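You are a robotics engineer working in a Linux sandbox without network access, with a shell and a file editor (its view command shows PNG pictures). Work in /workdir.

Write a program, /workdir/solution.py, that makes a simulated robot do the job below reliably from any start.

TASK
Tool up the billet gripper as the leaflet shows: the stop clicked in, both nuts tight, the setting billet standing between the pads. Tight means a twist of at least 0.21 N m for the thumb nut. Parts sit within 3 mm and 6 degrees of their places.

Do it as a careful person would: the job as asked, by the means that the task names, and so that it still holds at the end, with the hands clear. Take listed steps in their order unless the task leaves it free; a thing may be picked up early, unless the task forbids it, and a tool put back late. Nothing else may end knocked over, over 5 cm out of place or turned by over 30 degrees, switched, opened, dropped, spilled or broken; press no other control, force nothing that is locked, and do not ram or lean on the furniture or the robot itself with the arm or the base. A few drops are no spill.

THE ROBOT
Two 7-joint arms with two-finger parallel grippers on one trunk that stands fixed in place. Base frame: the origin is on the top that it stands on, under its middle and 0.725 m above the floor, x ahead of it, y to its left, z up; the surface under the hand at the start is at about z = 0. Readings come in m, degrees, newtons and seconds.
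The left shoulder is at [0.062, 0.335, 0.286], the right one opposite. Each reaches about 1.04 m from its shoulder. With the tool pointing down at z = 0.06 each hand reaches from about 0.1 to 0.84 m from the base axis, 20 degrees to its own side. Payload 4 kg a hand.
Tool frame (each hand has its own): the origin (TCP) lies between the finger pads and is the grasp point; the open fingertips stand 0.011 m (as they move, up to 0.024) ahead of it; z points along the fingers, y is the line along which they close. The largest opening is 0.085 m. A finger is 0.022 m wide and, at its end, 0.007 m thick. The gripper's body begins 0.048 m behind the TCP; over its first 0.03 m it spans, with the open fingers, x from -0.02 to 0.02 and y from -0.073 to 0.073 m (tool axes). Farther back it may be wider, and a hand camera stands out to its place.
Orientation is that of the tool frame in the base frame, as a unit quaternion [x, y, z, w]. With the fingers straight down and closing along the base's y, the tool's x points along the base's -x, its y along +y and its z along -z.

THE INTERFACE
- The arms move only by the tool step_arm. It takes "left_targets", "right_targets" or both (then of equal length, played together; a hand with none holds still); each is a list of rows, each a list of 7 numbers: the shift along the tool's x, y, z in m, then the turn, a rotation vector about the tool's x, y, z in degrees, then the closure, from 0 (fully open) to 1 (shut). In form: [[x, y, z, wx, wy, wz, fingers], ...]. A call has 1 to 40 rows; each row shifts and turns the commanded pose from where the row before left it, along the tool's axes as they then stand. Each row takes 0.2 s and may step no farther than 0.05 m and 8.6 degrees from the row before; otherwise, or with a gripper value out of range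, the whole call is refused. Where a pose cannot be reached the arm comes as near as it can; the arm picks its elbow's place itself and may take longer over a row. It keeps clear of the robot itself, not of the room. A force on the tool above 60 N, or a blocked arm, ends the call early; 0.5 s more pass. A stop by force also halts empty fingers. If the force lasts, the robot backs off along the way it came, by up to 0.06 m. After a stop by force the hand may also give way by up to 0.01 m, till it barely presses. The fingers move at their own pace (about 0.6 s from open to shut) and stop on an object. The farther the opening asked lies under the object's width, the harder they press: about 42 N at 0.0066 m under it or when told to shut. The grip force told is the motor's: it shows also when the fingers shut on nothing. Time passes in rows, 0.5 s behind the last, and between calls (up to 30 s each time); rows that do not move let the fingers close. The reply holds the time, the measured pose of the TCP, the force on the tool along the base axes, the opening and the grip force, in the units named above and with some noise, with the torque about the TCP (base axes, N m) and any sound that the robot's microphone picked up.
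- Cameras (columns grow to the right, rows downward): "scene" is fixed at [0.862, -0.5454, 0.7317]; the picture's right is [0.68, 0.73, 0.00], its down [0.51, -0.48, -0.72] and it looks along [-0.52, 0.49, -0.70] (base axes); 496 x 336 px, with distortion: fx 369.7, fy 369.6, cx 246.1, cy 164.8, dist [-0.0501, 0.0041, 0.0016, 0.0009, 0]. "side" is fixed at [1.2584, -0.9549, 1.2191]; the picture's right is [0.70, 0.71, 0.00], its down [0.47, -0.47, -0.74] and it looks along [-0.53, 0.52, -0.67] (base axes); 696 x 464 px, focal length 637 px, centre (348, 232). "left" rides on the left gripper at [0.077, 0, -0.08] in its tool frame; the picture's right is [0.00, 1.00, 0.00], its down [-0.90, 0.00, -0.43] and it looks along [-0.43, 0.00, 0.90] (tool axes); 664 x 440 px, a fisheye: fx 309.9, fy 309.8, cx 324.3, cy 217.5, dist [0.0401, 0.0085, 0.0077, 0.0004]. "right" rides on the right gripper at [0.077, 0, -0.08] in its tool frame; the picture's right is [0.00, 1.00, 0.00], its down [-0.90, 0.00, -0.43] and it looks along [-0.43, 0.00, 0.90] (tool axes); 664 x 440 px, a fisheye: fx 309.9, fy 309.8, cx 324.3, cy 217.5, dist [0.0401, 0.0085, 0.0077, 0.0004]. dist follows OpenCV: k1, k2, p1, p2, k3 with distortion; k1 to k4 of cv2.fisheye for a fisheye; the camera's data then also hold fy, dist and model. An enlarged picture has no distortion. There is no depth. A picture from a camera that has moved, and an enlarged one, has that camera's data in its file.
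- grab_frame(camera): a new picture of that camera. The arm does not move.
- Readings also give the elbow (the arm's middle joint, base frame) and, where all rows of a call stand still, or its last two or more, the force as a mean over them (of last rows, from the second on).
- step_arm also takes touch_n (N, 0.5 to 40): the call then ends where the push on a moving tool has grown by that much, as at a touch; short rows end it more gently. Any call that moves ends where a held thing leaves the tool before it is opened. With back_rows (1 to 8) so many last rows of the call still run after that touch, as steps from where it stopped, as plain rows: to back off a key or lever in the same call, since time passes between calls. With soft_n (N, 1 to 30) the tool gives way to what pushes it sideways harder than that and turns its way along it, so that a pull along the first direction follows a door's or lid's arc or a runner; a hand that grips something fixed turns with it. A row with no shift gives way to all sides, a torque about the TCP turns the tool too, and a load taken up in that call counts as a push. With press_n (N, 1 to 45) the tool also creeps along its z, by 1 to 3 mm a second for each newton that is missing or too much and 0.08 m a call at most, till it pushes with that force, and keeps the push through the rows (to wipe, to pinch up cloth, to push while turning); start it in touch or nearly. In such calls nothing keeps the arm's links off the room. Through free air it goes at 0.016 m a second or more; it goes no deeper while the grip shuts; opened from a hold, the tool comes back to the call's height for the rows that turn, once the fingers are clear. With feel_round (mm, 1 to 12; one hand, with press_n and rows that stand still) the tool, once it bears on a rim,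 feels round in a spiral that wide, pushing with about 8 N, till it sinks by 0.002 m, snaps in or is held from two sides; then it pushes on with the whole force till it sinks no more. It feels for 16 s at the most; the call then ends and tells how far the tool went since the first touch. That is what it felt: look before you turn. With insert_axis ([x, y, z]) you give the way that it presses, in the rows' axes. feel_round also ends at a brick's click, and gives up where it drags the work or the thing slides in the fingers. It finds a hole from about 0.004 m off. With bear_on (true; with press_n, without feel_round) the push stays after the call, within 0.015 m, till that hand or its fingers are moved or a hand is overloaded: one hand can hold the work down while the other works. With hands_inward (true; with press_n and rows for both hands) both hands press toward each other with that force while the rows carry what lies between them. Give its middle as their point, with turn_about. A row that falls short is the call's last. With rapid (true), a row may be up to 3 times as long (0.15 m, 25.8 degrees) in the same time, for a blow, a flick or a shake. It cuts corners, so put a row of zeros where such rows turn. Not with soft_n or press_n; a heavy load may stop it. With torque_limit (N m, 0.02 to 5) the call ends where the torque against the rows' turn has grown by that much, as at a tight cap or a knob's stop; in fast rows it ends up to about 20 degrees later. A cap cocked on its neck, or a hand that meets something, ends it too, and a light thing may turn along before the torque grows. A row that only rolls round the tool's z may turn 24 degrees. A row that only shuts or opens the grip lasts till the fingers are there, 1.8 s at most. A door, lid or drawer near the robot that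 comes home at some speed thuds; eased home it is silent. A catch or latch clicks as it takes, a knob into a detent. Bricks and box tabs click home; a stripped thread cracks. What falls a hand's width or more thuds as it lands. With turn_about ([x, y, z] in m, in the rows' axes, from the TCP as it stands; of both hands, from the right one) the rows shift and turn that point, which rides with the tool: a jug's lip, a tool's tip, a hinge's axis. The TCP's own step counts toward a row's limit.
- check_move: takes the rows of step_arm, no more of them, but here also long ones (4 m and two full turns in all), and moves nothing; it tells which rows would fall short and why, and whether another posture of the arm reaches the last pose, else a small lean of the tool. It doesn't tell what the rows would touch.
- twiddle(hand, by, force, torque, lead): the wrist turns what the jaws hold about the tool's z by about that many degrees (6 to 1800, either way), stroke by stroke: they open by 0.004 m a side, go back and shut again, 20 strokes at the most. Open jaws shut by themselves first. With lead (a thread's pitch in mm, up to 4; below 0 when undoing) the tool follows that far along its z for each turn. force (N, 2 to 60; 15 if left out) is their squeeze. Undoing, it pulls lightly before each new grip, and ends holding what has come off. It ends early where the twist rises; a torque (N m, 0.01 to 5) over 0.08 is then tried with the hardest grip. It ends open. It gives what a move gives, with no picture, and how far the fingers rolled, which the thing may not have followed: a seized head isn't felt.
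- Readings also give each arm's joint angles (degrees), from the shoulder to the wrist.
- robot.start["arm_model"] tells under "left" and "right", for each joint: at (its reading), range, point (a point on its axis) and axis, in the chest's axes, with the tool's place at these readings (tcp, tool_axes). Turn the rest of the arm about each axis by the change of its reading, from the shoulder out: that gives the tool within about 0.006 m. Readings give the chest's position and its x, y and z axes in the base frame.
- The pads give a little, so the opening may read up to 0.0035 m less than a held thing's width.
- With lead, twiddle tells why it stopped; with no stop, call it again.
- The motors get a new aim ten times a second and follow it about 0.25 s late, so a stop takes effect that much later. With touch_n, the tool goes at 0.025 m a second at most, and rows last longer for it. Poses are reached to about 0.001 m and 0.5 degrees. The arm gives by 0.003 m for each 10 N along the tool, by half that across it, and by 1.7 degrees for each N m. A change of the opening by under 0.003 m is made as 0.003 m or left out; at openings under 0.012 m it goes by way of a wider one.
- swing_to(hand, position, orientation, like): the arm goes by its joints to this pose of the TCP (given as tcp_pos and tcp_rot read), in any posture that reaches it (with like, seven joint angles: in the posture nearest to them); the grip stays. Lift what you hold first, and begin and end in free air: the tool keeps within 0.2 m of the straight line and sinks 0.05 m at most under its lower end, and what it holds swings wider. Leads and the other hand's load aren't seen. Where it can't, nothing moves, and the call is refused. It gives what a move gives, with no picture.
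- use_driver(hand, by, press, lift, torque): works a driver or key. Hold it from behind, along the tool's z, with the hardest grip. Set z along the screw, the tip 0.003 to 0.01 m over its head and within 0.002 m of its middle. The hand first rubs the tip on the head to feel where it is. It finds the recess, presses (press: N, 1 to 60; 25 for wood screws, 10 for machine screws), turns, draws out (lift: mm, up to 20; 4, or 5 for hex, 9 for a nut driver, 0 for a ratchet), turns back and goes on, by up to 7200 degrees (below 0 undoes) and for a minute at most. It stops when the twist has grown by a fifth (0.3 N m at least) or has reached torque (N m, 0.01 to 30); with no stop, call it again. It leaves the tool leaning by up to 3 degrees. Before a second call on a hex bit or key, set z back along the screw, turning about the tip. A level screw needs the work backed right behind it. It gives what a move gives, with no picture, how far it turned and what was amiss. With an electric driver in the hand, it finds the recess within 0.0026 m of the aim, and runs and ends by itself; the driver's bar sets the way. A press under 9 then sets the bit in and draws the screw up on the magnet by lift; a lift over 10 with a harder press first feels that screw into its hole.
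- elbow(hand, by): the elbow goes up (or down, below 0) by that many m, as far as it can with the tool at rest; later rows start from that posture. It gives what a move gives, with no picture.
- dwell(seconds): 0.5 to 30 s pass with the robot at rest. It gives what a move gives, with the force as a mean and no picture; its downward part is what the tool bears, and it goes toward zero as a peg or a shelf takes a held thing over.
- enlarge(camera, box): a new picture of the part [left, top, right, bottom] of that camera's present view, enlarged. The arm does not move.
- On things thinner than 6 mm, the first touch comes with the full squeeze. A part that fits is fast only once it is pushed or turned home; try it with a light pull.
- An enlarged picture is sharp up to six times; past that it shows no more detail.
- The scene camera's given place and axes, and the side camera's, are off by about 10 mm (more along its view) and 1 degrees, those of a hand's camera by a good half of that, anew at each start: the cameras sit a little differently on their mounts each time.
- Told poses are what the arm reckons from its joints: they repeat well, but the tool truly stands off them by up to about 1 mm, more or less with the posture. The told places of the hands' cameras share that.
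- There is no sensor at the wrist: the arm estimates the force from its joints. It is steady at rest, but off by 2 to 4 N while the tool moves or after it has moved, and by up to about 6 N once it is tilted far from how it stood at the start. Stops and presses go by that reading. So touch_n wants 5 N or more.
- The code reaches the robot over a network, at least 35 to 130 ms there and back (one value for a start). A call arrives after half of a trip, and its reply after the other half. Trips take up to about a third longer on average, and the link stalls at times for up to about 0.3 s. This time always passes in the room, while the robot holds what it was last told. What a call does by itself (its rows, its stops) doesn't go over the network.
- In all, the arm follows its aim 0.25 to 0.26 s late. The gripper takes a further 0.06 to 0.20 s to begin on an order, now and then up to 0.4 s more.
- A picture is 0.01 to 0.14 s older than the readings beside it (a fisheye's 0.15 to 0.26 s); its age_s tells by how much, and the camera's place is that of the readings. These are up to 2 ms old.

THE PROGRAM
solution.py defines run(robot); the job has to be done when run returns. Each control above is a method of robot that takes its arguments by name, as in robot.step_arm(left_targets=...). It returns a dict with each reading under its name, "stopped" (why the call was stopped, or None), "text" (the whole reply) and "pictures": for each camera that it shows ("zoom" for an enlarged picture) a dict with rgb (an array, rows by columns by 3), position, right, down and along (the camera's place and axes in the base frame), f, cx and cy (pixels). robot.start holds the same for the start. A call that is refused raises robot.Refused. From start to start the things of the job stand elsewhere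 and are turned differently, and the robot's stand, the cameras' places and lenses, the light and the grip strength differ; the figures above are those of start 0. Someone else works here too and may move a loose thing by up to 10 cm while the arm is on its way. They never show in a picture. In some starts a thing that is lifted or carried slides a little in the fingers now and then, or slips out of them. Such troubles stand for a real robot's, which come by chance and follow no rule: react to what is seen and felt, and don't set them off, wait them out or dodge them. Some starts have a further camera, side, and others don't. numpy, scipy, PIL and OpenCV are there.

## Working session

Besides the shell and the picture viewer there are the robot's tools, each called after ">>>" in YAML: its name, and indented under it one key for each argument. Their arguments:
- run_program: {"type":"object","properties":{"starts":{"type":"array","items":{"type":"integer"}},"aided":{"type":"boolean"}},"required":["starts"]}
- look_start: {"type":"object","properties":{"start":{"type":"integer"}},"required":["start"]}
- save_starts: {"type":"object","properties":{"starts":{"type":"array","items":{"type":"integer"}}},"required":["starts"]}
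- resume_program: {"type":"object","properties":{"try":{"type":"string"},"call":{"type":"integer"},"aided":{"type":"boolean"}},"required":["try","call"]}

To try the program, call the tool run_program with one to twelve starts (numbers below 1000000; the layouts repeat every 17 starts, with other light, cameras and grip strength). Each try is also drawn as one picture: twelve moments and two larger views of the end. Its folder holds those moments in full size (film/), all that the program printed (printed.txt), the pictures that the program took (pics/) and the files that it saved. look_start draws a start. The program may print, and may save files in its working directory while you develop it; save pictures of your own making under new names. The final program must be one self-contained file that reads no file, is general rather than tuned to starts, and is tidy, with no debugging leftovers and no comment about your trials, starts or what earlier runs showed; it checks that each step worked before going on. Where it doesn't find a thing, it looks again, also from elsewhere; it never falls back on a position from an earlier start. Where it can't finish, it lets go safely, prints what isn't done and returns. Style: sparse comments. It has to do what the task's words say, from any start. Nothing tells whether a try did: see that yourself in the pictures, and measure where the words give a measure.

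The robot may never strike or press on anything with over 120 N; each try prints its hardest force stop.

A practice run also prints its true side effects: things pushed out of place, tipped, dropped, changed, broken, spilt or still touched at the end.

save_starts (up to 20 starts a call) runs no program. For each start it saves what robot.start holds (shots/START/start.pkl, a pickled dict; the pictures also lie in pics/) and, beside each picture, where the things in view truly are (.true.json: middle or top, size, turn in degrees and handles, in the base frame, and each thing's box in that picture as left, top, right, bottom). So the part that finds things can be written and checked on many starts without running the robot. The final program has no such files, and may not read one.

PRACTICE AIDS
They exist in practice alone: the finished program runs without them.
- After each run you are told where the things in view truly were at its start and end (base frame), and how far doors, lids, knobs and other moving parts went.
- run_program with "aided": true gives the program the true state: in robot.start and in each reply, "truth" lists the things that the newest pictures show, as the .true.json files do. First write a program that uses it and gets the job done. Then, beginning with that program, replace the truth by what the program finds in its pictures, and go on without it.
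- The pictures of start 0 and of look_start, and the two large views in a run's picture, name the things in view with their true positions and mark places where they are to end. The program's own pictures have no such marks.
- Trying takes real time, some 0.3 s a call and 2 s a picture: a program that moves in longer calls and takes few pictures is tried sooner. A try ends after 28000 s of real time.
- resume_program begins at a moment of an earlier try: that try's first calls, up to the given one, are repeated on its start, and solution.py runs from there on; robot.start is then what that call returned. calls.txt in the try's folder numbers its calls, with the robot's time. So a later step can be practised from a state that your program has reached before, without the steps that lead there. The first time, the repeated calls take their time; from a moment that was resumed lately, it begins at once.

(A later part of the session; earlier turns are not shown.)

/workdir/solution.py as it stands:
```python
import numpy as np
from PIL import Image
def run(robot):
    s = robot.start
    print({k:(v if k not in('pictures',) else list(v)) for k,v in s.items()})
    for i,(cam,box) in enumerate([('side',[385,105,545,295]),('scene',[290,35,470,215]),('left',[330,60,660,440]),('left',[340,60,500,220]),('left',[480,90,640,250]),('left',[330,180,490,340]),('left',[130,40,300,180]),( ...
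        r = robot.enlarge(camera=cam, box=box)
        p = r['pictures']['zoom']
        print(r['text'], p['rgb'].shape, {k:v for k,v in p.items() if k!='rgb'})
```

View /workdir/runs/001_start0/film.png

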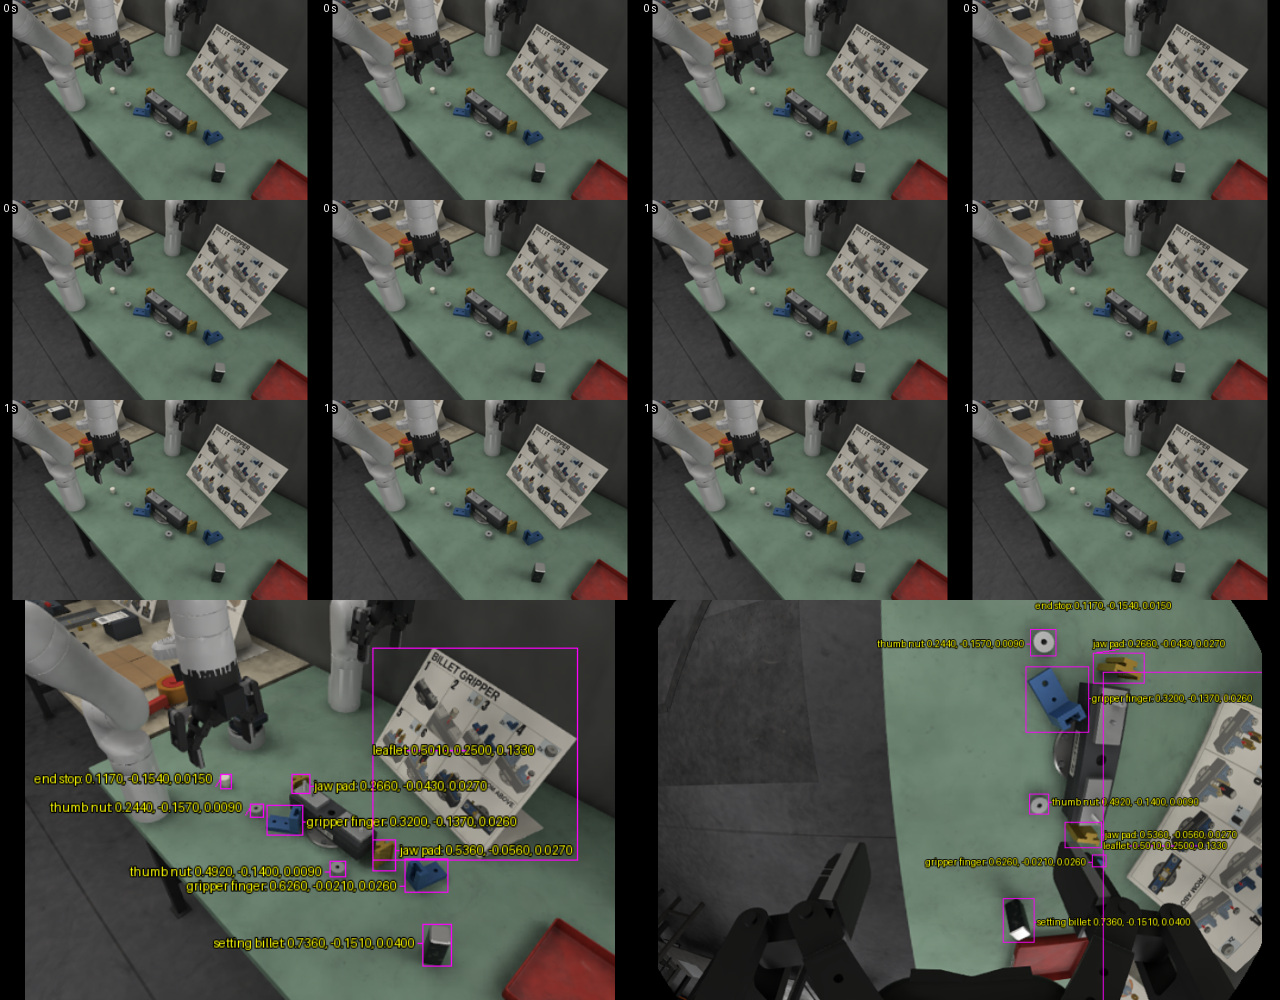

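View /workdir/runs/001_start0/pics/001_zoom.png

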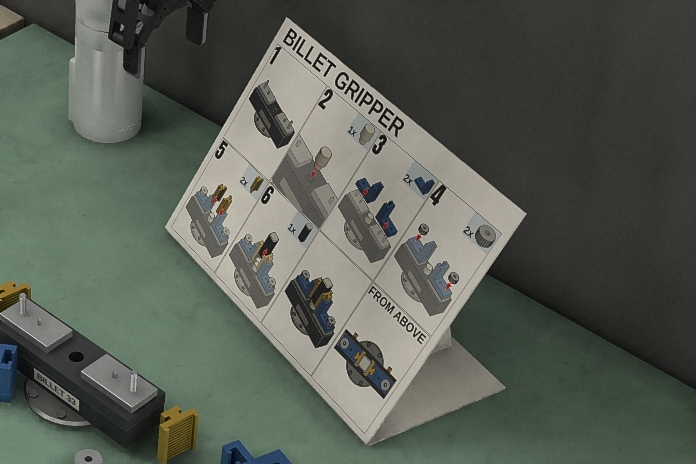

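View /workdir/runs/001_start0/pics/004_zoom.png

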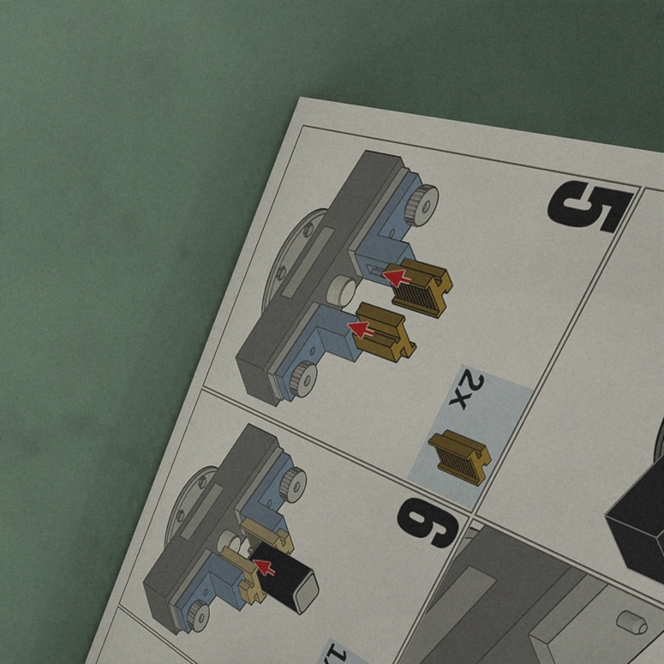

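View /workdir/runs/001_start0/pics/007_zoom.png

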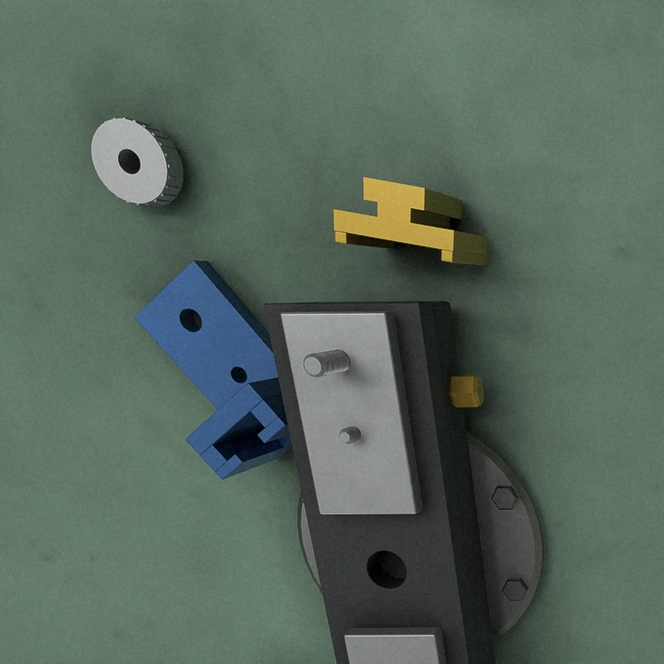

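View /workdir/runs/001_start0/pics/008_zoom.png

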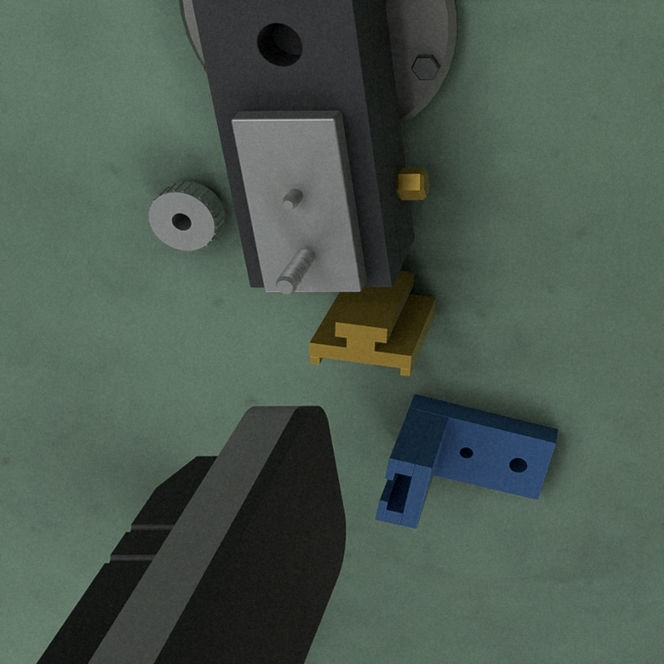

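```bash
cd /workdir && cat > lay.py <<'EOF'
import json,glob,pickle,numpy as np
from PIL import Image
for s in range(17):
    d={}
    for f in sorted(glob.glob(f'shots/{s}/pics/*.true.json')):
        for t in json.load(open(f))['things']:
            d[(t['name'],tuple(t['centre']))]=t
    st=pickle.load(open(f'shots/{s}/start.pkl','rb'))
    print(s, st['left_tcp_pos'],st['right_tcp_pos'],list(st['pictures']), st['pictures']['scene']['position'], st['pictures']['left']['f'],st['pictures']['left']['rgb'].shape,st['pictures']['scene']['rgb'].shape,st['chest position'])
    for k,t in sorted(d.items()):
        print('   ',t['name'],t['centre'],t['size'],t['yaw'],t['tilt'])
ims=[Image.open(f'shots/{s}/pics/000_scene.png').convert('RGB').resize((496,336)) for s in range(17)]
for j in range(2):
    W=Image.new('RGB',(496*3,336*3))
    for i,im in enumerate(ims[j*9:j*9+9]): W.paste(im,((i%3)*496,(i//3)*336))
    W.save(f'pics/scenes{j}.png')
EOF
python3 lay.py
```

```text
0 [0.3657, 0.088, 0.3628] [0.3675, -0.2769, 0.3223] ['scene', 'right', 'left', 'side'] [ 0.862  -0.5454  0.7317] 309.9 (440, 664, 3) (336, 496, 3) [-0.0001, -0.0, 0.2858]
    end stop [0.117, -0.154, 0.015] [0.024, 0.024, 0.03] 69.0 0
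    gripper finger [0.32, -0.137, 0.026] [0.075, 0.038, 0.052] -145.0 0
    gripper finger [0.626, -0.021, 0.026] [0.075, 0.038, 0.052] 73.0 0
    jaw pad [0.266, -0.043, 0.027] [0.023, 0.044, 0.054] 171.0 0
    jaw pad [0.536, -0.056, 0.027] [0.023, 0.044, 0.054] 171.0 0
    leaflet [0.501, 0.25, 0.133] [0.42, 0.193, 0.265] -16.0 0
    setting billet [0.736, -0.151, 0.04] [0.033, 0.033, 0.08] -142.0 0
    thumb nut [0.244, -0.157, 0.009] [0.029, 0.029, 0.017] 54.0 0
    thumb nut [0.492, -0.14, 0.009] [0.029, 0.029, 0.017] 124.0 0
1 [0.452, 0.0847, 0.3616] [0.4563, -0.2957, 0.3188] ['scene', 'right', 'left', 'side'] [-0.111  -0.275   0.8219] 309.9 (440, 664, 3) (336, 496, 3) [0.0, -0.0, 0.2858]
    end stop [0.22, -0.178, 0.015] [0.024, 0.024, 0.03] -102.0 0
    gripper finger [0.271, -0.254, 0.026] [0.075, 0.038, 0.052] -12.0 0
    gripper finger [0.641, -0.279, 0.026] [0.075, 0.038, 0.052] -13.0 0
    jaw pad [0.269, -0.083, 0.027] [0.023, 0.044, 0.054] 101.0 0
    jaw pad [0.447, -0.188, 0.027] [0.023, 0.044, 0.054] -106.0 0
    leaflet [0.39, 0.158, 0.133] [0.42, 0.193, 0.265] -6.0 0
    setting billet [0.664, 0.041, 0.04] [0.033, 0.033, 0.08] 10.0 0
    thumb nut [0.192, -0.121, 0.009] [0.029, 0.029, 0.017] 73.0 0
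    thumb nut [0.561, -0.127, 0.009] [0.029, 0.029, 0.017] 60.0 0
2 [0.4531, -0.0773, 0.3192] [0.3643, -0.5061, 0.3477] ['scene', 'right', 'left', 'side'] [-0.296   0.2968  0.8081] 309.9 (440, 664, 3) (336, 496, 3) [-0.0002, 0.0002, 0.2859]
    clamp flange [0.238, -0.8, 0.08] [0.052, 0.052, 0.012] -90.0 0
    end stop [0.342, 0.272, 0.015] [0.024, 0.024, 0.03] 23.0 0
    gripper finger [0.247, -0.101, 0.026] [0.075, 0.038, 0.052] -172.0 0
    gripper finger [0.367, -0.208, 0.026] [0.075, 0.038, 0.052] -132.0 0
    jaw pad [0.086, 0.114, 0.027] [0.023, 0.044, 0.054] 146.0 0
    jaw pad [0.12, -0.039, 0.027] [0.023, 0.044, 0.054] 8.0 0
    leaflet [0.547, 0.081, 0.133] [0.42, 0.193, 0.265] -69.0 0
    leaflet [0.559, -0.75, 0.133] [0.42, 0.193, 0.265] -90.0 0
    new contact wheel [0.238, -0.8, 0.054] [0.13, 0.13, 0.04] -90.0 0
    red scrap tray [0.268, -0.5, 0.015] [0.19, 0.19, 0.03] -90.0 0
    setting billet [0.215, -0.23, 0.04] [0.033, 0.033, 0.08] -94.0 0
    thumb nut [0.158, -0.152, 0.009] [0.029, 0.029, 0.017] 146.0 0
    thumb nut [0.262, 0.231, 0.009] [0.029, 0.029, 0.017] 10.0 0
3 [0.3676, 0.0801, 0.3757] [0.4692, -0.2752, 0.3157] ['scene', 'right', 'left', 'side'] [ 1.1205 -0.1785  0.731 ] 309.9 (440, 664, 3) (336, 496, 3) [-0.0002, 0.0001, 0.2855]
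    end stop [0.236, -0.213, 0.015] [0.024, 0.024, 0.03] 70.0 0
    gripper finger [0.578, -0.163, 0.026] [0.075, 0.038, 0.052] 6.0 0
    gripper finger [0.691, 0.079, 0.026] [0.075, 0.038, 0.052] 144.0 0
    jaw pad [0.349, 0.001, 0.027] [0.023, 0.044, 0.054] -171.0 0
    jaw pad [0.64, -0.23, 0.027] [0.023, 0.044, 0.054] 6.0 0
    leaflet [0.48, 0.258, 0.133] [0.42, 0.193, 0.265] 8.0 0
    setting billet [0.695, -0.18, 0.04] [0.033, 0.033, 0.08] -64.0 0
    thumb nut [0.357, -0.065, 0.009] [0.029, 0.029, 0.017] 73.0 0
    thumb nut [0.618, -0.016, 0.009] [0.029, 0.029, 0.017] 76.0 0
4 [0.4598, 0.011, 0.3857] [0.4586, -0.5217, 0.3629] ['scene', 'right', 'left', 'side'] [ 0.354  -0.8885  0.7214] 309.9 (440, 664, 3) (336, 496, 3) [0.0001, 0.0001, 0.2858]
    end stop [0.241, 0.273, 0.015] [0.024, 0.024, 0.03] 10.0 0
    gripper finger [0.214, 0.168, 0.026] [0.075, 0.038, 0.052] 76.0 0
    gripper finger [0.282, -0.149, 0.026] [0.075, 0.038, 0.052] 107.0 0
    jaw pad [0.09, -0.131, 0.027] [0.023, 0.044, 0.054] -104.0 0
    jaw pad [0.093, 0.074, 0.027] [0.023, 0.044, 0.054] 161.0 0
    leaflet [0.476, -0.054, 0.133] [0.42, 0.193, 0.265] -97.0 0
    leaflet [0.509, -0.8, 0.133] [0.42, 0.193, 0.265] -90.0 0
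    red scrap tray [0.218, -0.55, 0.015] [0.19, 0.19, 0.03] -90.0 0
    setting billet [0.266, -0.328, 0.04] [0.033, 0.033, 0.08] -115.0 0
    thumb nut [0.004, 0.198, 0.009] [0.029, 0.029, 0.017] -112.0 0
    thumb nut [0.21, -0.197, 0.009] [0.029, 0.029, 0.017] -30.0 0
5 [0.4555, 0.0623, 0.3859] [0.3608, -0.2855, 0.3442] ['scene', 'right', 'left', 'side'] [ 1.0653 -0.5372  0.7301] 309.9 (440, 664, 3) (336, 496, 3) [-0.0, -0.0, 0.2858]
    end stop [0.179, -0.069, 0.015] [0.024, 0.024, 0.03] 65.0 0
    gripper finger [0.25, -0.192, 0.026] [0.075, 0.038, 0.052] 162.0 0
    gripper finger [0.825, -0.004, 0.026] [0.075, 0.038, 0.052] -94.0 0
    jaw pad [0.533, -0.189, 0.027] [0.023, 0.044, 0.054] 24.0 0
    jaw pad [0.637, -0.054, 0.027] [0.023, 0.044, 0.054] -4.0 0
    leaflet [0.483, 0.134, 0.133] [0.42, 0.193, 0.265] 6.0 0
    setting billet [0.743, -0.157, 0.04] [0.033, 0.033, 0.08] -33.0 0
    thumb nut [0.377, -0.072, 0.009] [0.029, 0.029, 0.017] 117.0 0
    thumb nut [0.635, -0.124, 0.009] [0.029, 0.029, 0.017] -115.0 0
6 [0.432, 0.1581, 0.3613] [0.4645, -0.2827, 0.2762] ['scene', 'right', 'left', 'side'] [ 1.2487 -0.6424  0.928 ] 309.9 (440, 664, 3) (336, 496, 3) [-0.0001, 0.0, 0.286]
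    end stop [0.203, -0.168, 0.015] [0.024, 0.024, 0.03] 138.0 0
    gripper finger [0.348, 0.001, 0.026] [0.075, 0.038, 0.052] -121.0 0
    gripper finger [0.581, -0.179, 0.026] [0.075, 0.038, 0.052] -168.0 0
    jaw pad [0.361, -0.094, 0.027] [0.023, 0.044, 0.054] 35.0 0
    jaw pad [0.657, -0.21, 0.027] [0.023, 0.044, 0.054] -9.0 0
    leaflet [0.505, 0.268, 0.133] [0.42, 0.193, 0.265] -6.0 0
    setting billet [0.805, -0.052, 0.04] [0.033, 0.033, 0.08] -3.0 0
    thumb nut [0.267, -0.182, 0.009] [0.029, 0.029, 0.017] 56.0 0
    thumb nut [0.665, -0.047, 0.009] [0.029, 0.029, 0.017] -157.0 0
7 [0.4474, 0.1055, 0.3019] [0.4581, -0.2917, 0.339] ['scene', 'right', 'left', 'side'] [ 1.2918 -0.6853  0.9293] 309.9 (440, 664, 3) (336, 496, 3) [-0.0, 0.0001, 0.2859]
    end stop [0.173, -0.121, 0.015] [0.024, 0.024, 0.03] 151.0 0
    gripper finger [0.31, 0.079, 0.026] [0.075, 0.038, 0.052] 22.0 0
    gripper finger [0.462, -0.188, 0.026] [0.075, 0.038, 0.052] -69.0 0
    jaw pad [0.319, -0.026, 0.027] [0.023, 0.044, 0.054] -160.0 0
    jaw pad [0.578, 0.021, 0.027] [0.023, 0.044, 0.054] -24.0 0
    leaflet [0.555, 0.242, 0.133] [0.42, 0.193, 0.265] 2.0 0
    setting billet [0.794, -0.179, 0.04] [0.033, 0.033, 0.08] -32.0 0
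    thumb nut [0.312, -0.116, 0.009] [0.029, 0.029, 0.017] 125.0 0
    thumb nut [0.717, -0.198, 0.009] [0.029, 0.029, 0.017] -6.0 0
8 [0.4312, 0.16, 0.3456] [0.4032, -0.222, 0.3505] ['scene', 'right', 'left', 'side'] [ 1.1994 -0.3315  1.1683] 309.9 (440, 664, 3) (336, 496, 3) [-0.0002, 0.0001, 0.2857]
    end stop [0.301, -0.142, 0.015] [0.024, 0.024, 0.03] 100.0 0
    gripper finger [0.182, -0.026, 0.026] [0.075, 0.038, 0.052] -9.0 0
    gripper finger [0.543, 0.054, 0.026] [0.075, 0.038, 0.052] 122.0 0
    jaw pad [0.444, -0.118, 0.027] [0.023, 0.044, 0.054] 95.0 0
    jaw pad [0.558, -0.228, 0.027] [0.023, 0.044, 0.054] -34.0 0
    leaflet [0.509, 0.242, 0.133] [0.42, 0.193, 0.265] 8.0 0
    setting billet [0.725, -0.032, 0.04] [0.033, 0.033, 0.08] 21.0 0
    thumb nut [0.379, -0.137, 0.009] [0.029, 0.029, 0.017] 97.0 0
    thumb nut [0.719, -0.244, 0.009] [0.029, 0.029, 0.017] -20.0 0
9 [0.4314, 0.1583, 0.3445] [0.4582, -0.2928, 0.2885] ['scene', 'right', 'left', 'side'] [-0.2235 -0.323   0.6805] 309.9 (440, 664, 3) (336, 496, 3) [0.0, 0.0001, 0.2857]
    end stop [0.251, 0.041, 0.015] [0.024, 0.024, 0.03] 112.0 0
    gripper finger [0.492, -0.254, 0.026] [0.075, 0.038, 0.052] 91.0 0
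    gripper finger [0.614, 0.013, 0.026] [0.075, 0.038, 0.052] 48.0 0
    jaw pad [0.324, -0.057, 0.027] [0.023, 0.044, 0.054] 171.0 0
    jaw pad [0.598, -0.161, 0.027] [0.023, 0.044, 0.054] 17.0 0
    leaflet [0.43, 0.257, 0.133] [0.42, 0.193, 0.265] -16.0 0
    setting billet [0.795, -0.092, 0.04] [0.033, 0.033, 0.08] -22.0 0
    thumb nut [0.261, -0.149, 0.009] [0.029, 0.029, 0.017] 114.0 0
    thumb nut [0.712, -0.038, 0.009] [0.029, 0.029, 0.017] 111.0 0
10 [0.539, 0.0693, 0.2899] [0.3712, -0.2719, 0.3474] ['scene', 'right', 'left', 'side'] [ 1.0668 -0.428   0.7486] 309.9 (440, 664, 3) (336, 496, 3) [-0.0001, 0.0001, 0.2857]
    end stop [0.263, -0.087, 0.015] [0.024, 0.024, 0.03] -178.0 0
    gripper finger [0.48, -0.208, 0.026] [0.075, 0.038, 0.052] -159.0 0
    gripper finger [0.616, -0.258, 0.026] [0.075, 0.038, 0.052] -24.0 0
    jaw pad [0.424, 0.022, 0.027] [0.023, 0.044, 0.054] -169.0 0
    jaw pad [0.675, -0.042, 0.027] [0.023, 0.044, 0.054] 12.0 0
    leaflet [0.473, 0.228, 0.133] [0.42, 0.193, 0.265] 12.0 0
    setting billet [0.713, 0.023, 0.04] [0.033, 0.033, 0.08] -30.0 0
    thumb nut [0.295, -0.014, 0.009] [0.029, 0.029, 0.017] 122.0 0
    thumb nut [0.599, -0.149, 0.009] [0.029, 0.029, 0.017] 106.0 0
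11 [0.4413, 0.1289, 0.3239] [0.3957, -0.2338, 0.3726] ['scene', 'right', 'left', 'side'] [ 0.9186 -0.4262  0.8541] 309.9 (440, 664, 3) (336, 496, 3) [0.0002, -0.0001, 0.2858]
    end stop [0.235, -0.184, 0.015] [0.024, 0.024, 0.03] 118.0 0
    gripper finger [0.269, 0.044, 0.026] [0.075, 0.038, 0.052] 9.0 0
    gripper finger [0.434, 0.037, 0.026] [0.075, 0.038, 0.052] -82.0 0
    jaw pad [0.342, 0.026, 0.027] [0.023, 0.044, 0.054] 174.0 0
    jaw pad [0.588, 0.043, 0.027] [0.023, 0.044, 0.054] 166.0 0
    leaflet [0.616, 0.245, 0.133] [0.42, 0.193, 0.265] 6.0 0
    setting billet [0.829, -0.032, 0.04] [0.033, 0.033, 0.08] 0.0 0
    thumb nut [0.338, -0.164, 0.009] [0.029, 0.029, 0.017] 110.0 0
    thumb nut [0.747, -0.114, 0.009] [0.029, 0.029, 0.017] 76.0 0
12 [0.411, 0.2049, 0.2956] [0.4267, -0.1717, 0.2806] ['scene', 'right', 'left', 'side'] [0.3579 0.7657 0.6291] 309.9 (440, 664, 3) (336, 496, 3) [0.0, -0.0, 0.2857]
    end stop [0.231, 0.333, 0.015] [0.024, 0.024, 0.03] -19.0 0
    gripper finger [0.307, 0.287, 0.026] [0.075, 0.038, 0.052] -13.0 0
    gripper finger [0.339, -0.072, 0.026] [0.075, 0.038, 0.052] -28.0 0
    jaw pad [0.179, -0.033, 0.027] [0.023, 0.044, 0.054] -122.0 0
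    jaw pad [0.279, 0.221, 0.027] [0.023, 0.044, 0.054] 95.0 0
    leaflet [0.564, 0.05, 0.133] [0.42, 0.193, 0.265] -78.0 0
    red scrap tray [0.268, -0.45, 0.015] [0.19, 0.19, 0.03] -90.0 0
    setting billet [0.077, -0.074, 0.04] [0.033, 0.033, 0.08] -114.0 0
    thumb nut [0.077, 0.236, 0.009] [0.029, 0.029, 0.017] -165.0 0
    thumb nut [0.198, -0.171, 0.009] [0.029, 0.029, 0.017] -69.0 0
13 [0.4306, 0.1614, 0.2897] [0.4244, -0.1772, 0.3358] ['scene', 'right', 'left', 'side'] [ 0.93   -0.312   0.7897] 309.9 (440, 664, 3) (336, 496, 3) [0.0, -0.0002, 0.2859]
    end stop [0.154, 0.031, 0.015] [0.024, 0.024, 0.03] -127.0 0
    gripper finger [0.271, -0.15, 0.026] [0.075, 0.038, 0.052] -42.0 0
    gripper finger [0.379, 0.054, 0.026] [0.075, 0.038, 0.052] -83.0 0
    jaw pad [0.238, -0.037, 0.027] [0.023, 0.044, 0.054] -176.0 0
    jaw pad [0.467, -0.186, 0.027] [0.023, 0.044, 0.054] 1.0 0
    leaflet [0.469, 0.251, 0.133] [0.42, 0.193, 0.265] 0.0 0
    setting billet [0.631, -0.038, 0.04] [0.033, 0.033, 0.08] -5.0 0
    thumb nut [0.166, -0.11, 0.009] [0.029, 0.029, 0.017] 19.0 0
    thumb nut [0.555, 0.032, 0.009] [0.029, 0.029, 0.017] 42.0 0
14 [0.3668, 0.0835, 0.3801] [0.4822, -0.2509, 0.2901] ['scene', 'right', 'left', 'side'] [ 1.2711 -0.2556  1.0281] 309.9 (440, 664, 3) (336, 496, 3) [-0.0001, -0.0, 0.2858]
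    end stop [0.111, -0.047, 0.015] [0.024, 0.024, 0.03] 74.0 0
    gripper finger [0.308, 0.017, 0.026] [0.075, 0.038, 0.052] 15.0 0
    gripper finger [0.545, -0.028, 0.026] [0.075, 0.038, 0.052] -165.0 0
    jaw pad [0.248, -0.202, 0.027] [0.023, 0.044, 0.054] 65.0 0
    jaw pad [0.517, -0.152, 0.027] [0.023, 0.044, 0.054] 12.0 0
    leaflet [0.508, 0.23, 0.133] [0.42, 0.193, 0.265] 9.0 0
    setting billet [0.617, -0.164, 0.04] [0.033, 0.033, 0.08] -30.0 0
    thumb nut [0.195, -0.048, 0.009] [0.029, 0.029, 0.017] 94.0 0
    thumb nut [0.666, -0.075, 0.009] [0.029, 0.029, 0.017] 67.0 0
15 [0.3539, 0.1271, 0.3665] [0.5125, -0.3607, 0.3061] ['scene', 'right', 'left', 'side'] [ 1.1471 -0.2239  0.6376] 309.9 (440, 664, 3) (336, 496, 3) [-0.0, -0.0, 0.2858]
    end stop [0.104, -0.035, 0.015] [0.024, 0.024, 0.03] 31.0 0
    gripper finger [0.467, 0.019, 0.026] [0.075, 0.038, 0.052] 162.0 0
    gripper finger [0.626, -0.028, 0.026] [0.075, 0.038, 0.052] 54.0 0
    jaw pad [0.35, -0.203, 0.027] [0.023, 0.044, 0.054] 25.0 0
    jaw pad [0.549, -0.045, 0.027] [0.023, 0.044, 0.054] -23.0 0
    leaflet [0.443, 0.2, 0.133] [0.42, 0.193, 0.265] 7.0 0
    setting billet [0.728, -0.068, 0.04] [0.033, 0.033, 0.08] 68.0 0
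    thumb nut [0.17, 0.035, 0.009] [0.029, 0.029, 0.017] -110.0 0
    thumb nut [0.573, -0.235, 0.009] [0.029, 0.029, 0.017] 86.0 0
16 [0.4252, 0.1755, 0.3256] [0.5297, -0.2636, 0.2767] ['scene', 'right', 'left', 'side'] [ 0.0483 -0.3687  0.8584] 309.9 (440, 664, 3) (336, 496, 3) [0.0001, 0.0001, 0.2858]
    end stop [0.273, -0.215, 0.015] [0.024, 0.024, 0.03] 127.0 0
    gripper finger [0.473, 0.049, 0.026] [0.075, 0.038, 0.052] -111.0 0
    gripper finger [0.557, 0.058, 0.026] [0.075, 0.038, 0.052] -72.0 0
    jaw pad [0.362, 0.006, 0.027] [0.023, 0.044, 0.054] -162.0 0
    jaw pad [0.649, 0.002, 0.027] [0.023, 0.044, 0.054] 108.0 0
    leaflet [0.491, 0.267, 0.133] [0.42, 0.193, 0.265] -10.0 0
    setting billet [0.723, 0.029, 0.04] [0.033, 0.033, 0.08] -4.0 0
    thumb nut [0.354, -0.066, 0.009] [0.029, 0.029, 0.017] 106.0 0
    thumb nut [0.628, -0.2, 0.009] [0.029, 0.029, 0.017] 97.0 0
```

View /workdir/pics/scenes0.png

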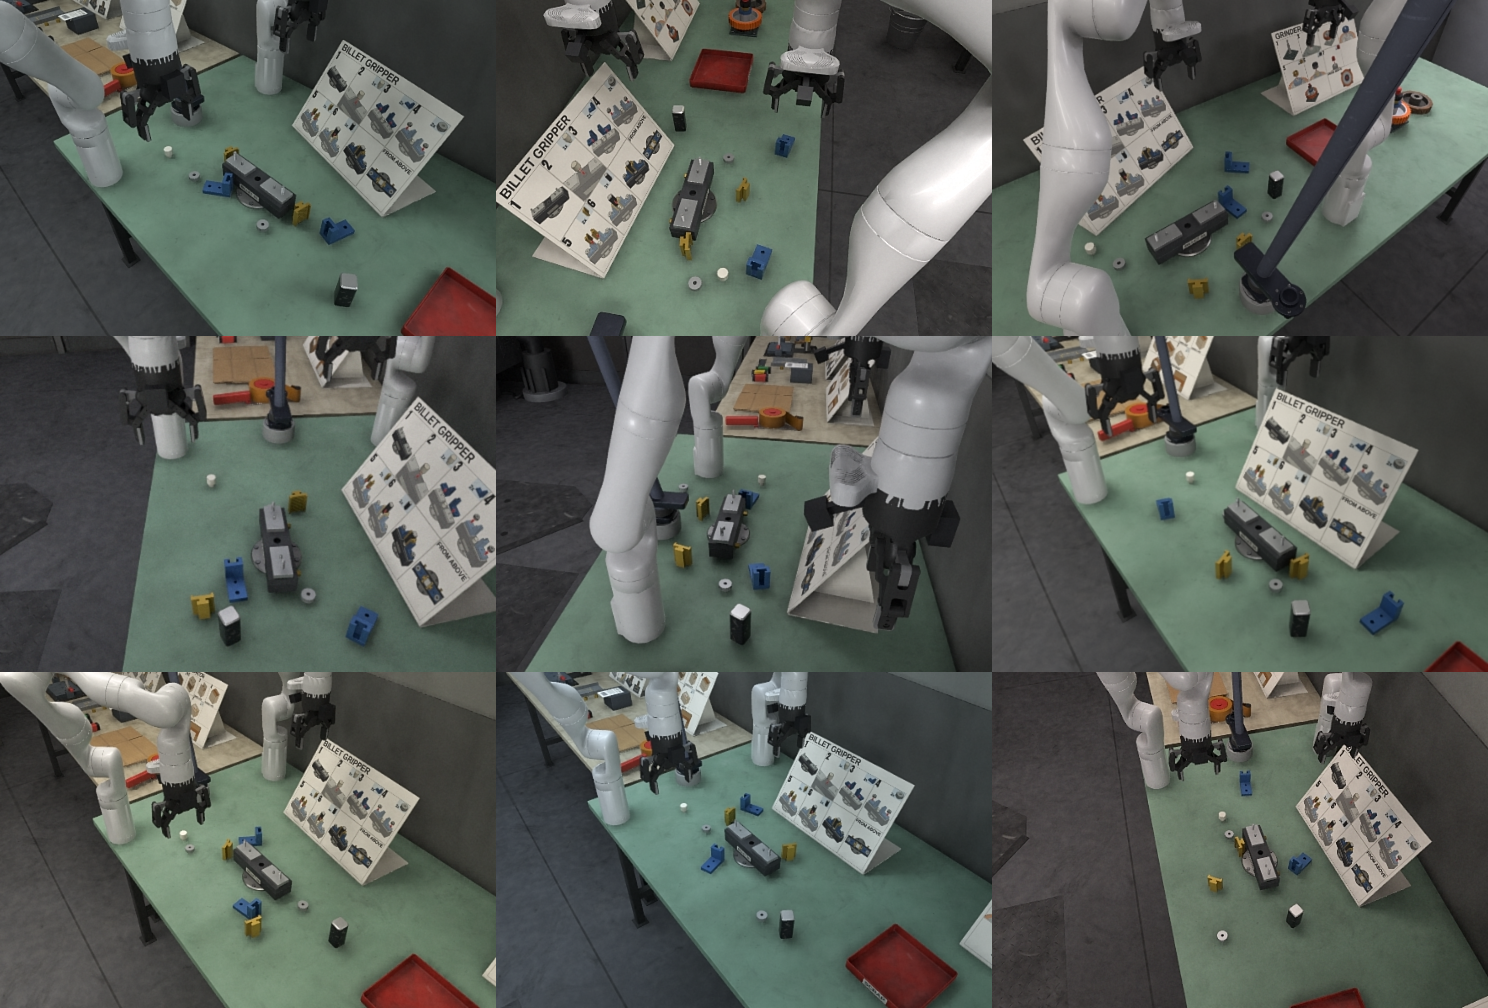

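View /workdir/pics/scenes1.png

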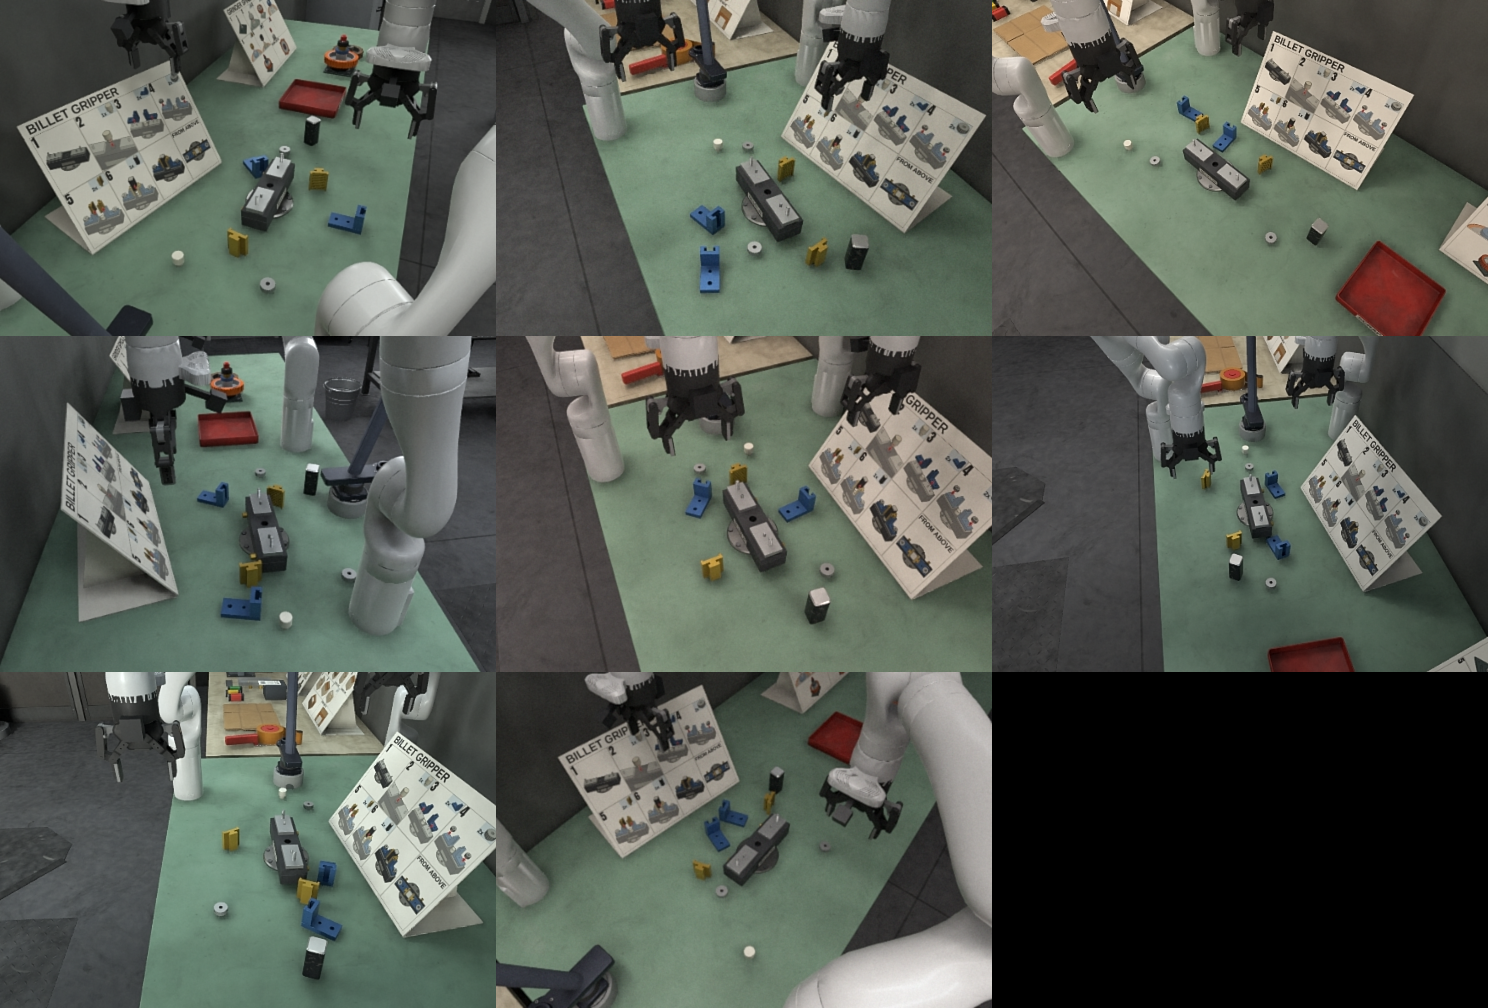

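```bash
cd /workdir && mkdir -p dev && cat > dev/base.py <<'EOF'
import numpy as np, time, pickle
from scipy.spatial.transform import Rotation as Rot
def down(yaw):
    return Rot.from_euler('z',yaw,degrees=True).as_matrix()@np.diag([-1.,1,-1])
class Arm:
    def __init__(s,robot,side):
        s.r=robot;s.side=side;s.g=0.;s.take(robot.start)
    def take(s,rep):
        s.rep=rep;s.p=np.array(rep[s.side+'_tcp_pos']);s.R=Rot.from_quat(rep[s.side+'_tcp_rot']).as_matrix()
    def go(s,p,R,g=None,step=0.03,**kw):
        if g is not None: s.g=g
        p=np.array(p,float)
        rv=Rot.from_matrix(s.R.T@R).as_rotvec()
        n=int(max(1,np.ceil(np.linalg.norm(p-s.p)/step),np.ceil(np.degrees(np.linalg.norm(rv))/8)))
        rows=[];Rc=s.R
        for i in range(n):
            rows.append([*(Rc.T@(p-s.p)/n),*np.degrees(rv/n),s.g]);Rc=Rc@Rot.from_rotvec(rv/n).as_matrix()
        rows=[[float(x) for x in r] for r in rows]
        rep=s.r.step_arm(**{s.side+'_targets':rows},**kw);s.take(rep)
        print('go',np.round(p,4),'err',np.round((s.p-p)*1000,1),np.round(np.degrees(Rot.from_matrix(s.R.T@R).as_rotvec()),2),rep['stopped'],rep[s.side+'_joint angles'],rep['clock'])
        return rep
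CAM=np.array([0.077,0,-0.08]);CR=np.array([[0,1,0],[-0.9026,0,-0.4305],[-0.4305,0,0.9026]]).T
def lookpose(target,dist,yaw,pitch=0):
    R=down(yaw)@Rot.from_euler('y',pitch,degrees=True).as_matrix()
    c=np.array(target)-dist*(R@CR[:,2])
    return c-R@CAM,R
EOF
cat dev/base.py > solution.py; cat >> solution.py <<'EOF'
def run(robot):
    a=Arm(robot,'right');l=Arm(robot,'left')
    out=[]
    def shot(box=None):
        r=robot.grab_frame(camera='right') if box is None else robot.enlarge(camera='right',box=box)
        p=list(r['pictures'].values())[0];out.append((dict(p),a.p.copy(),a.R.copy()))
        return r
    l.go([0.25,0.35,0.42],down(0))
    t=time.time()
    rep=a.go(*lookpose([0.49,0.22,0.133],0.36,74,-30))
    print(time.time()-t,rep['text'],list(rep.keys()),list(rep['pictures']))
    robot.dwell(seconds=0.5)
    r=shot();print(r['text'],list(r.keys()))
    for y in (90,210):
        for x in (130,310):
            r=shot([x,y,x+210,y+140])
    print(r['text'],list(r.keys()))
    for yaw in (90,45,0,-45,-90):
        a.go(*lookpose([0.40,-0.05,0.06],0.25,yaw))
        robot.dwell(seconds=0.5)
        shot();shot([174,68,474,368])
    pickle.dump(out,open('views.pkl','wb'))
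EOF
```

```text
(no output)
```

>>> run_program:
  starts: [0]

```text
start 0: the program ran to its end; ended at 21 s after 28 calls; force stops 0; side effects: none; picture: runs/003_start0/film.png
truly, at the start (base frame, m): gripper finger middle [0.32, -0.137, 0.026], turned -145.0 degrees; jaw pad middle [0.266, -0.043, 0.027], turned 171.0 degrees; gripper finger middle [0.626, -0.021, 0.026], turned 73.0 degrees; jaw pad middle [0.536, -0.056, 0.027], turned 171.0 degrees; setting billet middle [0.736, -0.151, 0.04], turned -142.0 degrees; thumb nut middle [0.244, -0.157, 0.009], turned 54.0 degrees; thumb nut middle [0.492, -0.14, 0.009], turned 124.0 degrees; end stop middle [0.117, -0.154, 0.015], turned 69.0 degrees; leaflet middle [0.501, 0.25, 0.133], turned -16.0 degrees
truly, at the end (base frame, m): gripper finger middle [0.32, -0.137, 0.026], turned -145.0 degrees; jaw pad middle [0.266, -0.043, 0.027], turned 171.0 degrees; gripper finger middle [0.626, -0.021, 0.026], turned 73.0 degrees; jaw pad middle [0.536, -0.056, 0.027], turned 171.0 degrees; setting billet middle [0.736, -0.151, 0.04], turned -142.0 degrees; thumb nut middle [0.244, -0.157, 0.009], turned 54.0 degrees; thumb nut middle [0.492, -0.14, 0.009], turned 124.0 degrees; end stop middle [0.117, -0.154, 0.015], turned 69.0 degrees; leaflet middle [0.501, 0.25, 0.133], turned -16.0 degrees
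ed pose is now the measured one [18.5, -17.7, 14.9, 99.9, 4.3, 97.3, 176.0] 2.8
go [0.4376 0.0374 0.3061] err [-0.8  0.5  0.3] [-0.06 -0.03  0.11] None [161.4, -51.2, 79.3, 98.7, 56.1, 63.5, 168.0] 5.7
2.218918561935425 clock: 5.7
left_tcp_pos: [0.2519, 0.3473, 0.4176]
left_tcp_rot: [-0.003, 1.0, -0.002, -0.002]
left_wrist_force: [-1.2, -0.9, 0.8]
left_ft_torque: [0.2, -0.27, -0.07]
left_gripper_width: 0.0853
left_gripper_force: 0.0
left_joint angles: [18.5, -17.7, 14.9, 99.9, 4.3, 97.4, 176.0]
left_elbow: [-0.0582, 0.3749, 0.6871]
right_tcp_pos: [0.4368, 0.0379, 0.3064]
right_tcp_rot: [-0.582, 0.771, 0.155, 0.207]
right_wrist_force: [0.1, -2.4, -0.3]
right_ft_torque: [0.35, 0.09, 0.05]
right_gripper_width: 0.0853
right_gripper_force: 0.0
right_joint angles: [161.4, -51.2, 79.3, 98.7, 56.1, 63.5, 168.0]
right_elbow: [0.3708, -0.423, 0.554]
right joints allow a turn about the tool's z of: [360.0, -10.0]
the left upper arm leant on something, up to 18 N
chest position: [-0.0001, -0.0, 0.2858]
chest axes: [[1.0, 0.0001, 0.0], [-0.0001, 1.0, 0.0001], [0.0, -0.0001, 1.0]]
hardest press of base, trunk or arm so far: 42 N
stops so far: 1 ['stopped', 'text', 'clock', 'left_tcp_pos', 'left_tcp_rot', 'left_wrist_force', 'left_ft_torque', 'left_gripper_width', 'left_gripper_force', 'left_joint angles', 'left_elbow', 'right_tcp_pos', 'right_tcp_rot', 'right_wrist_force', 'right_ft_torque', 'right_gripper_width', 'right_gripper_force', 'right_joint angles', 'right_elbow', "right joints allow a turn about the tool's z of", 'the left upper arm leant on something, up to 18 N', 'chest position', 'chest axes', 'hardest press of base, trunk or arm so far', 'stops so far', 'pictures'] []
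taken ['stopped', 'text', 'taken', 'pictures']
2.65 times; it has an f, cx and cy of its own ['stopped', 'text', '2.65 times; it has an f, cx and cy of its own', 'pictures']
go [ 0.4    -0.0806  0.2056] err [ 0.4 -0.1  0.1] [ 0.08  0.57 -0.16] None [168.6, -63.7, 77.4, 101.6, 61.6, 95.4, 175.2] 8.8
go [ 0.3783 -0.0717  0.2056] err [-0.1 -0.1 -0.5] [-0.74 -0.31  0.18] None [169.5, -55.0, 85.7, 103.5, 55.2, 86.5, 132.1] 11.7
go [ 0.3694 -0.05    0.2056] err [0.4 0.1 0.2] [ 0.23 -0.34 -0.23] None [172.1, -47.3, 95.2, 102.1, 48.0, 77.9, 92.3] 14.6
go [ 0.3783 -0.0283  0.2056] err [-0.1 -2.4  1.1] [ 0.32 -0.13  3.63] None [175.4, -48.8, 96.0, 98.8, 49.6, 79.4, 50.4] 17.5
go [ 0.4    -0.0194  0.2056] err [-14.7  -9.3   0.8] [ 0.41 -0.58 34.82] None [175.3, -52.6, 92.1, 97.9, 53.2, 83.0, 34.5] 19.8
```

```bash
cd /workdir && head -c 600 runs/003_start0/printed.txt; ls runs runs/003_start0/pics; cat > dev/mont.py <<'EOF'
import sys
from PIL import Image
out=sys.argv[1];cols=int(sys.argv[2]);sc=float(sys.argv[3])
ims=[Image.open(f).convert('RGB') for f in sys.argv[4:]]
ims=[i.resize((int(i.width*sc),int(i.height*sc)),Image.LANCZOS) for i in ims]
w=max(i.width for i in ims);h=max(i.height for i in ims)
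W=Image.new('RGB',(w*cols,h*((len(ims)+cols-1)//cols)))
for k,i in enumerate(ims): W.paste(i,((k%cols)*w,(k//cols)*h))
W.save(out)
EOF
python3 dev/mont.py pics/m.png 2 1 $(ls runs/003_start0/pics/*zoom.png | head -4); python3 dev/mont.py pics/m2.png 2 1 $(ls runs/003_start0/pics/*right.png | tail -6)
```

```text
go [0.25 0.35 0.42] err [ 1.9 -3.1 -2.2] [-0.23 -0.11  0.23] stopped in row 10 (left hand): the arm was blocked (upper arm on something outside); the commanded pose is now the measured one [18.5, -17.7, 14.9, 99.9, 4.3, 97.3, 176.0] 2.8
go [0.4376 0.0374 0.3061] err [-0.8  0.5  0.3] [-0.06 -0.03  0.11] None [161.4, -51.2, 79.3, 98.7, 56.1, 63.5, 168.0] 5.7
2.218918561935425 clock: 5.7
left_tcp_pos: [0.2519, 0.3473, 0.4176]
left_tcp_rot: [-0.003, 1.0, -0.002, -0.002]
left_wrist_force: [-1.2, -0.9, 0.8]
left_ft_torque: [0.2, -0.27, -0.07]
left_gripper_width: 0.0853
left_gripper_force: 0.0
left_jruns:
001_start0
003_start0

runs/003_start0/pics:
000_left.json
000_left.png
000_right.json
000_right.png
000_scene.json
000_scene.png
000_side.json
000_side.png
005_right.json
005_right.png
006_zoom.json
006_zoom.png
007_zoom.json
007_zoom.png
008_zoom.json
008_zoom.png
009_zoom.json
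009_zoom.png
012_right.json
012_right.png
013_zoom.json
013_zoom.png
017_right.json
017_right.png
018_zoom.json
018_zoom.png
021_right.json
021_right.png
022_zoom.json
022_zoom.png
026_right.json
026_right.png
027_zoom.json
027_zoom.png
030_right.json
030_right.png
031_zoom.json
031_zoom.png
```

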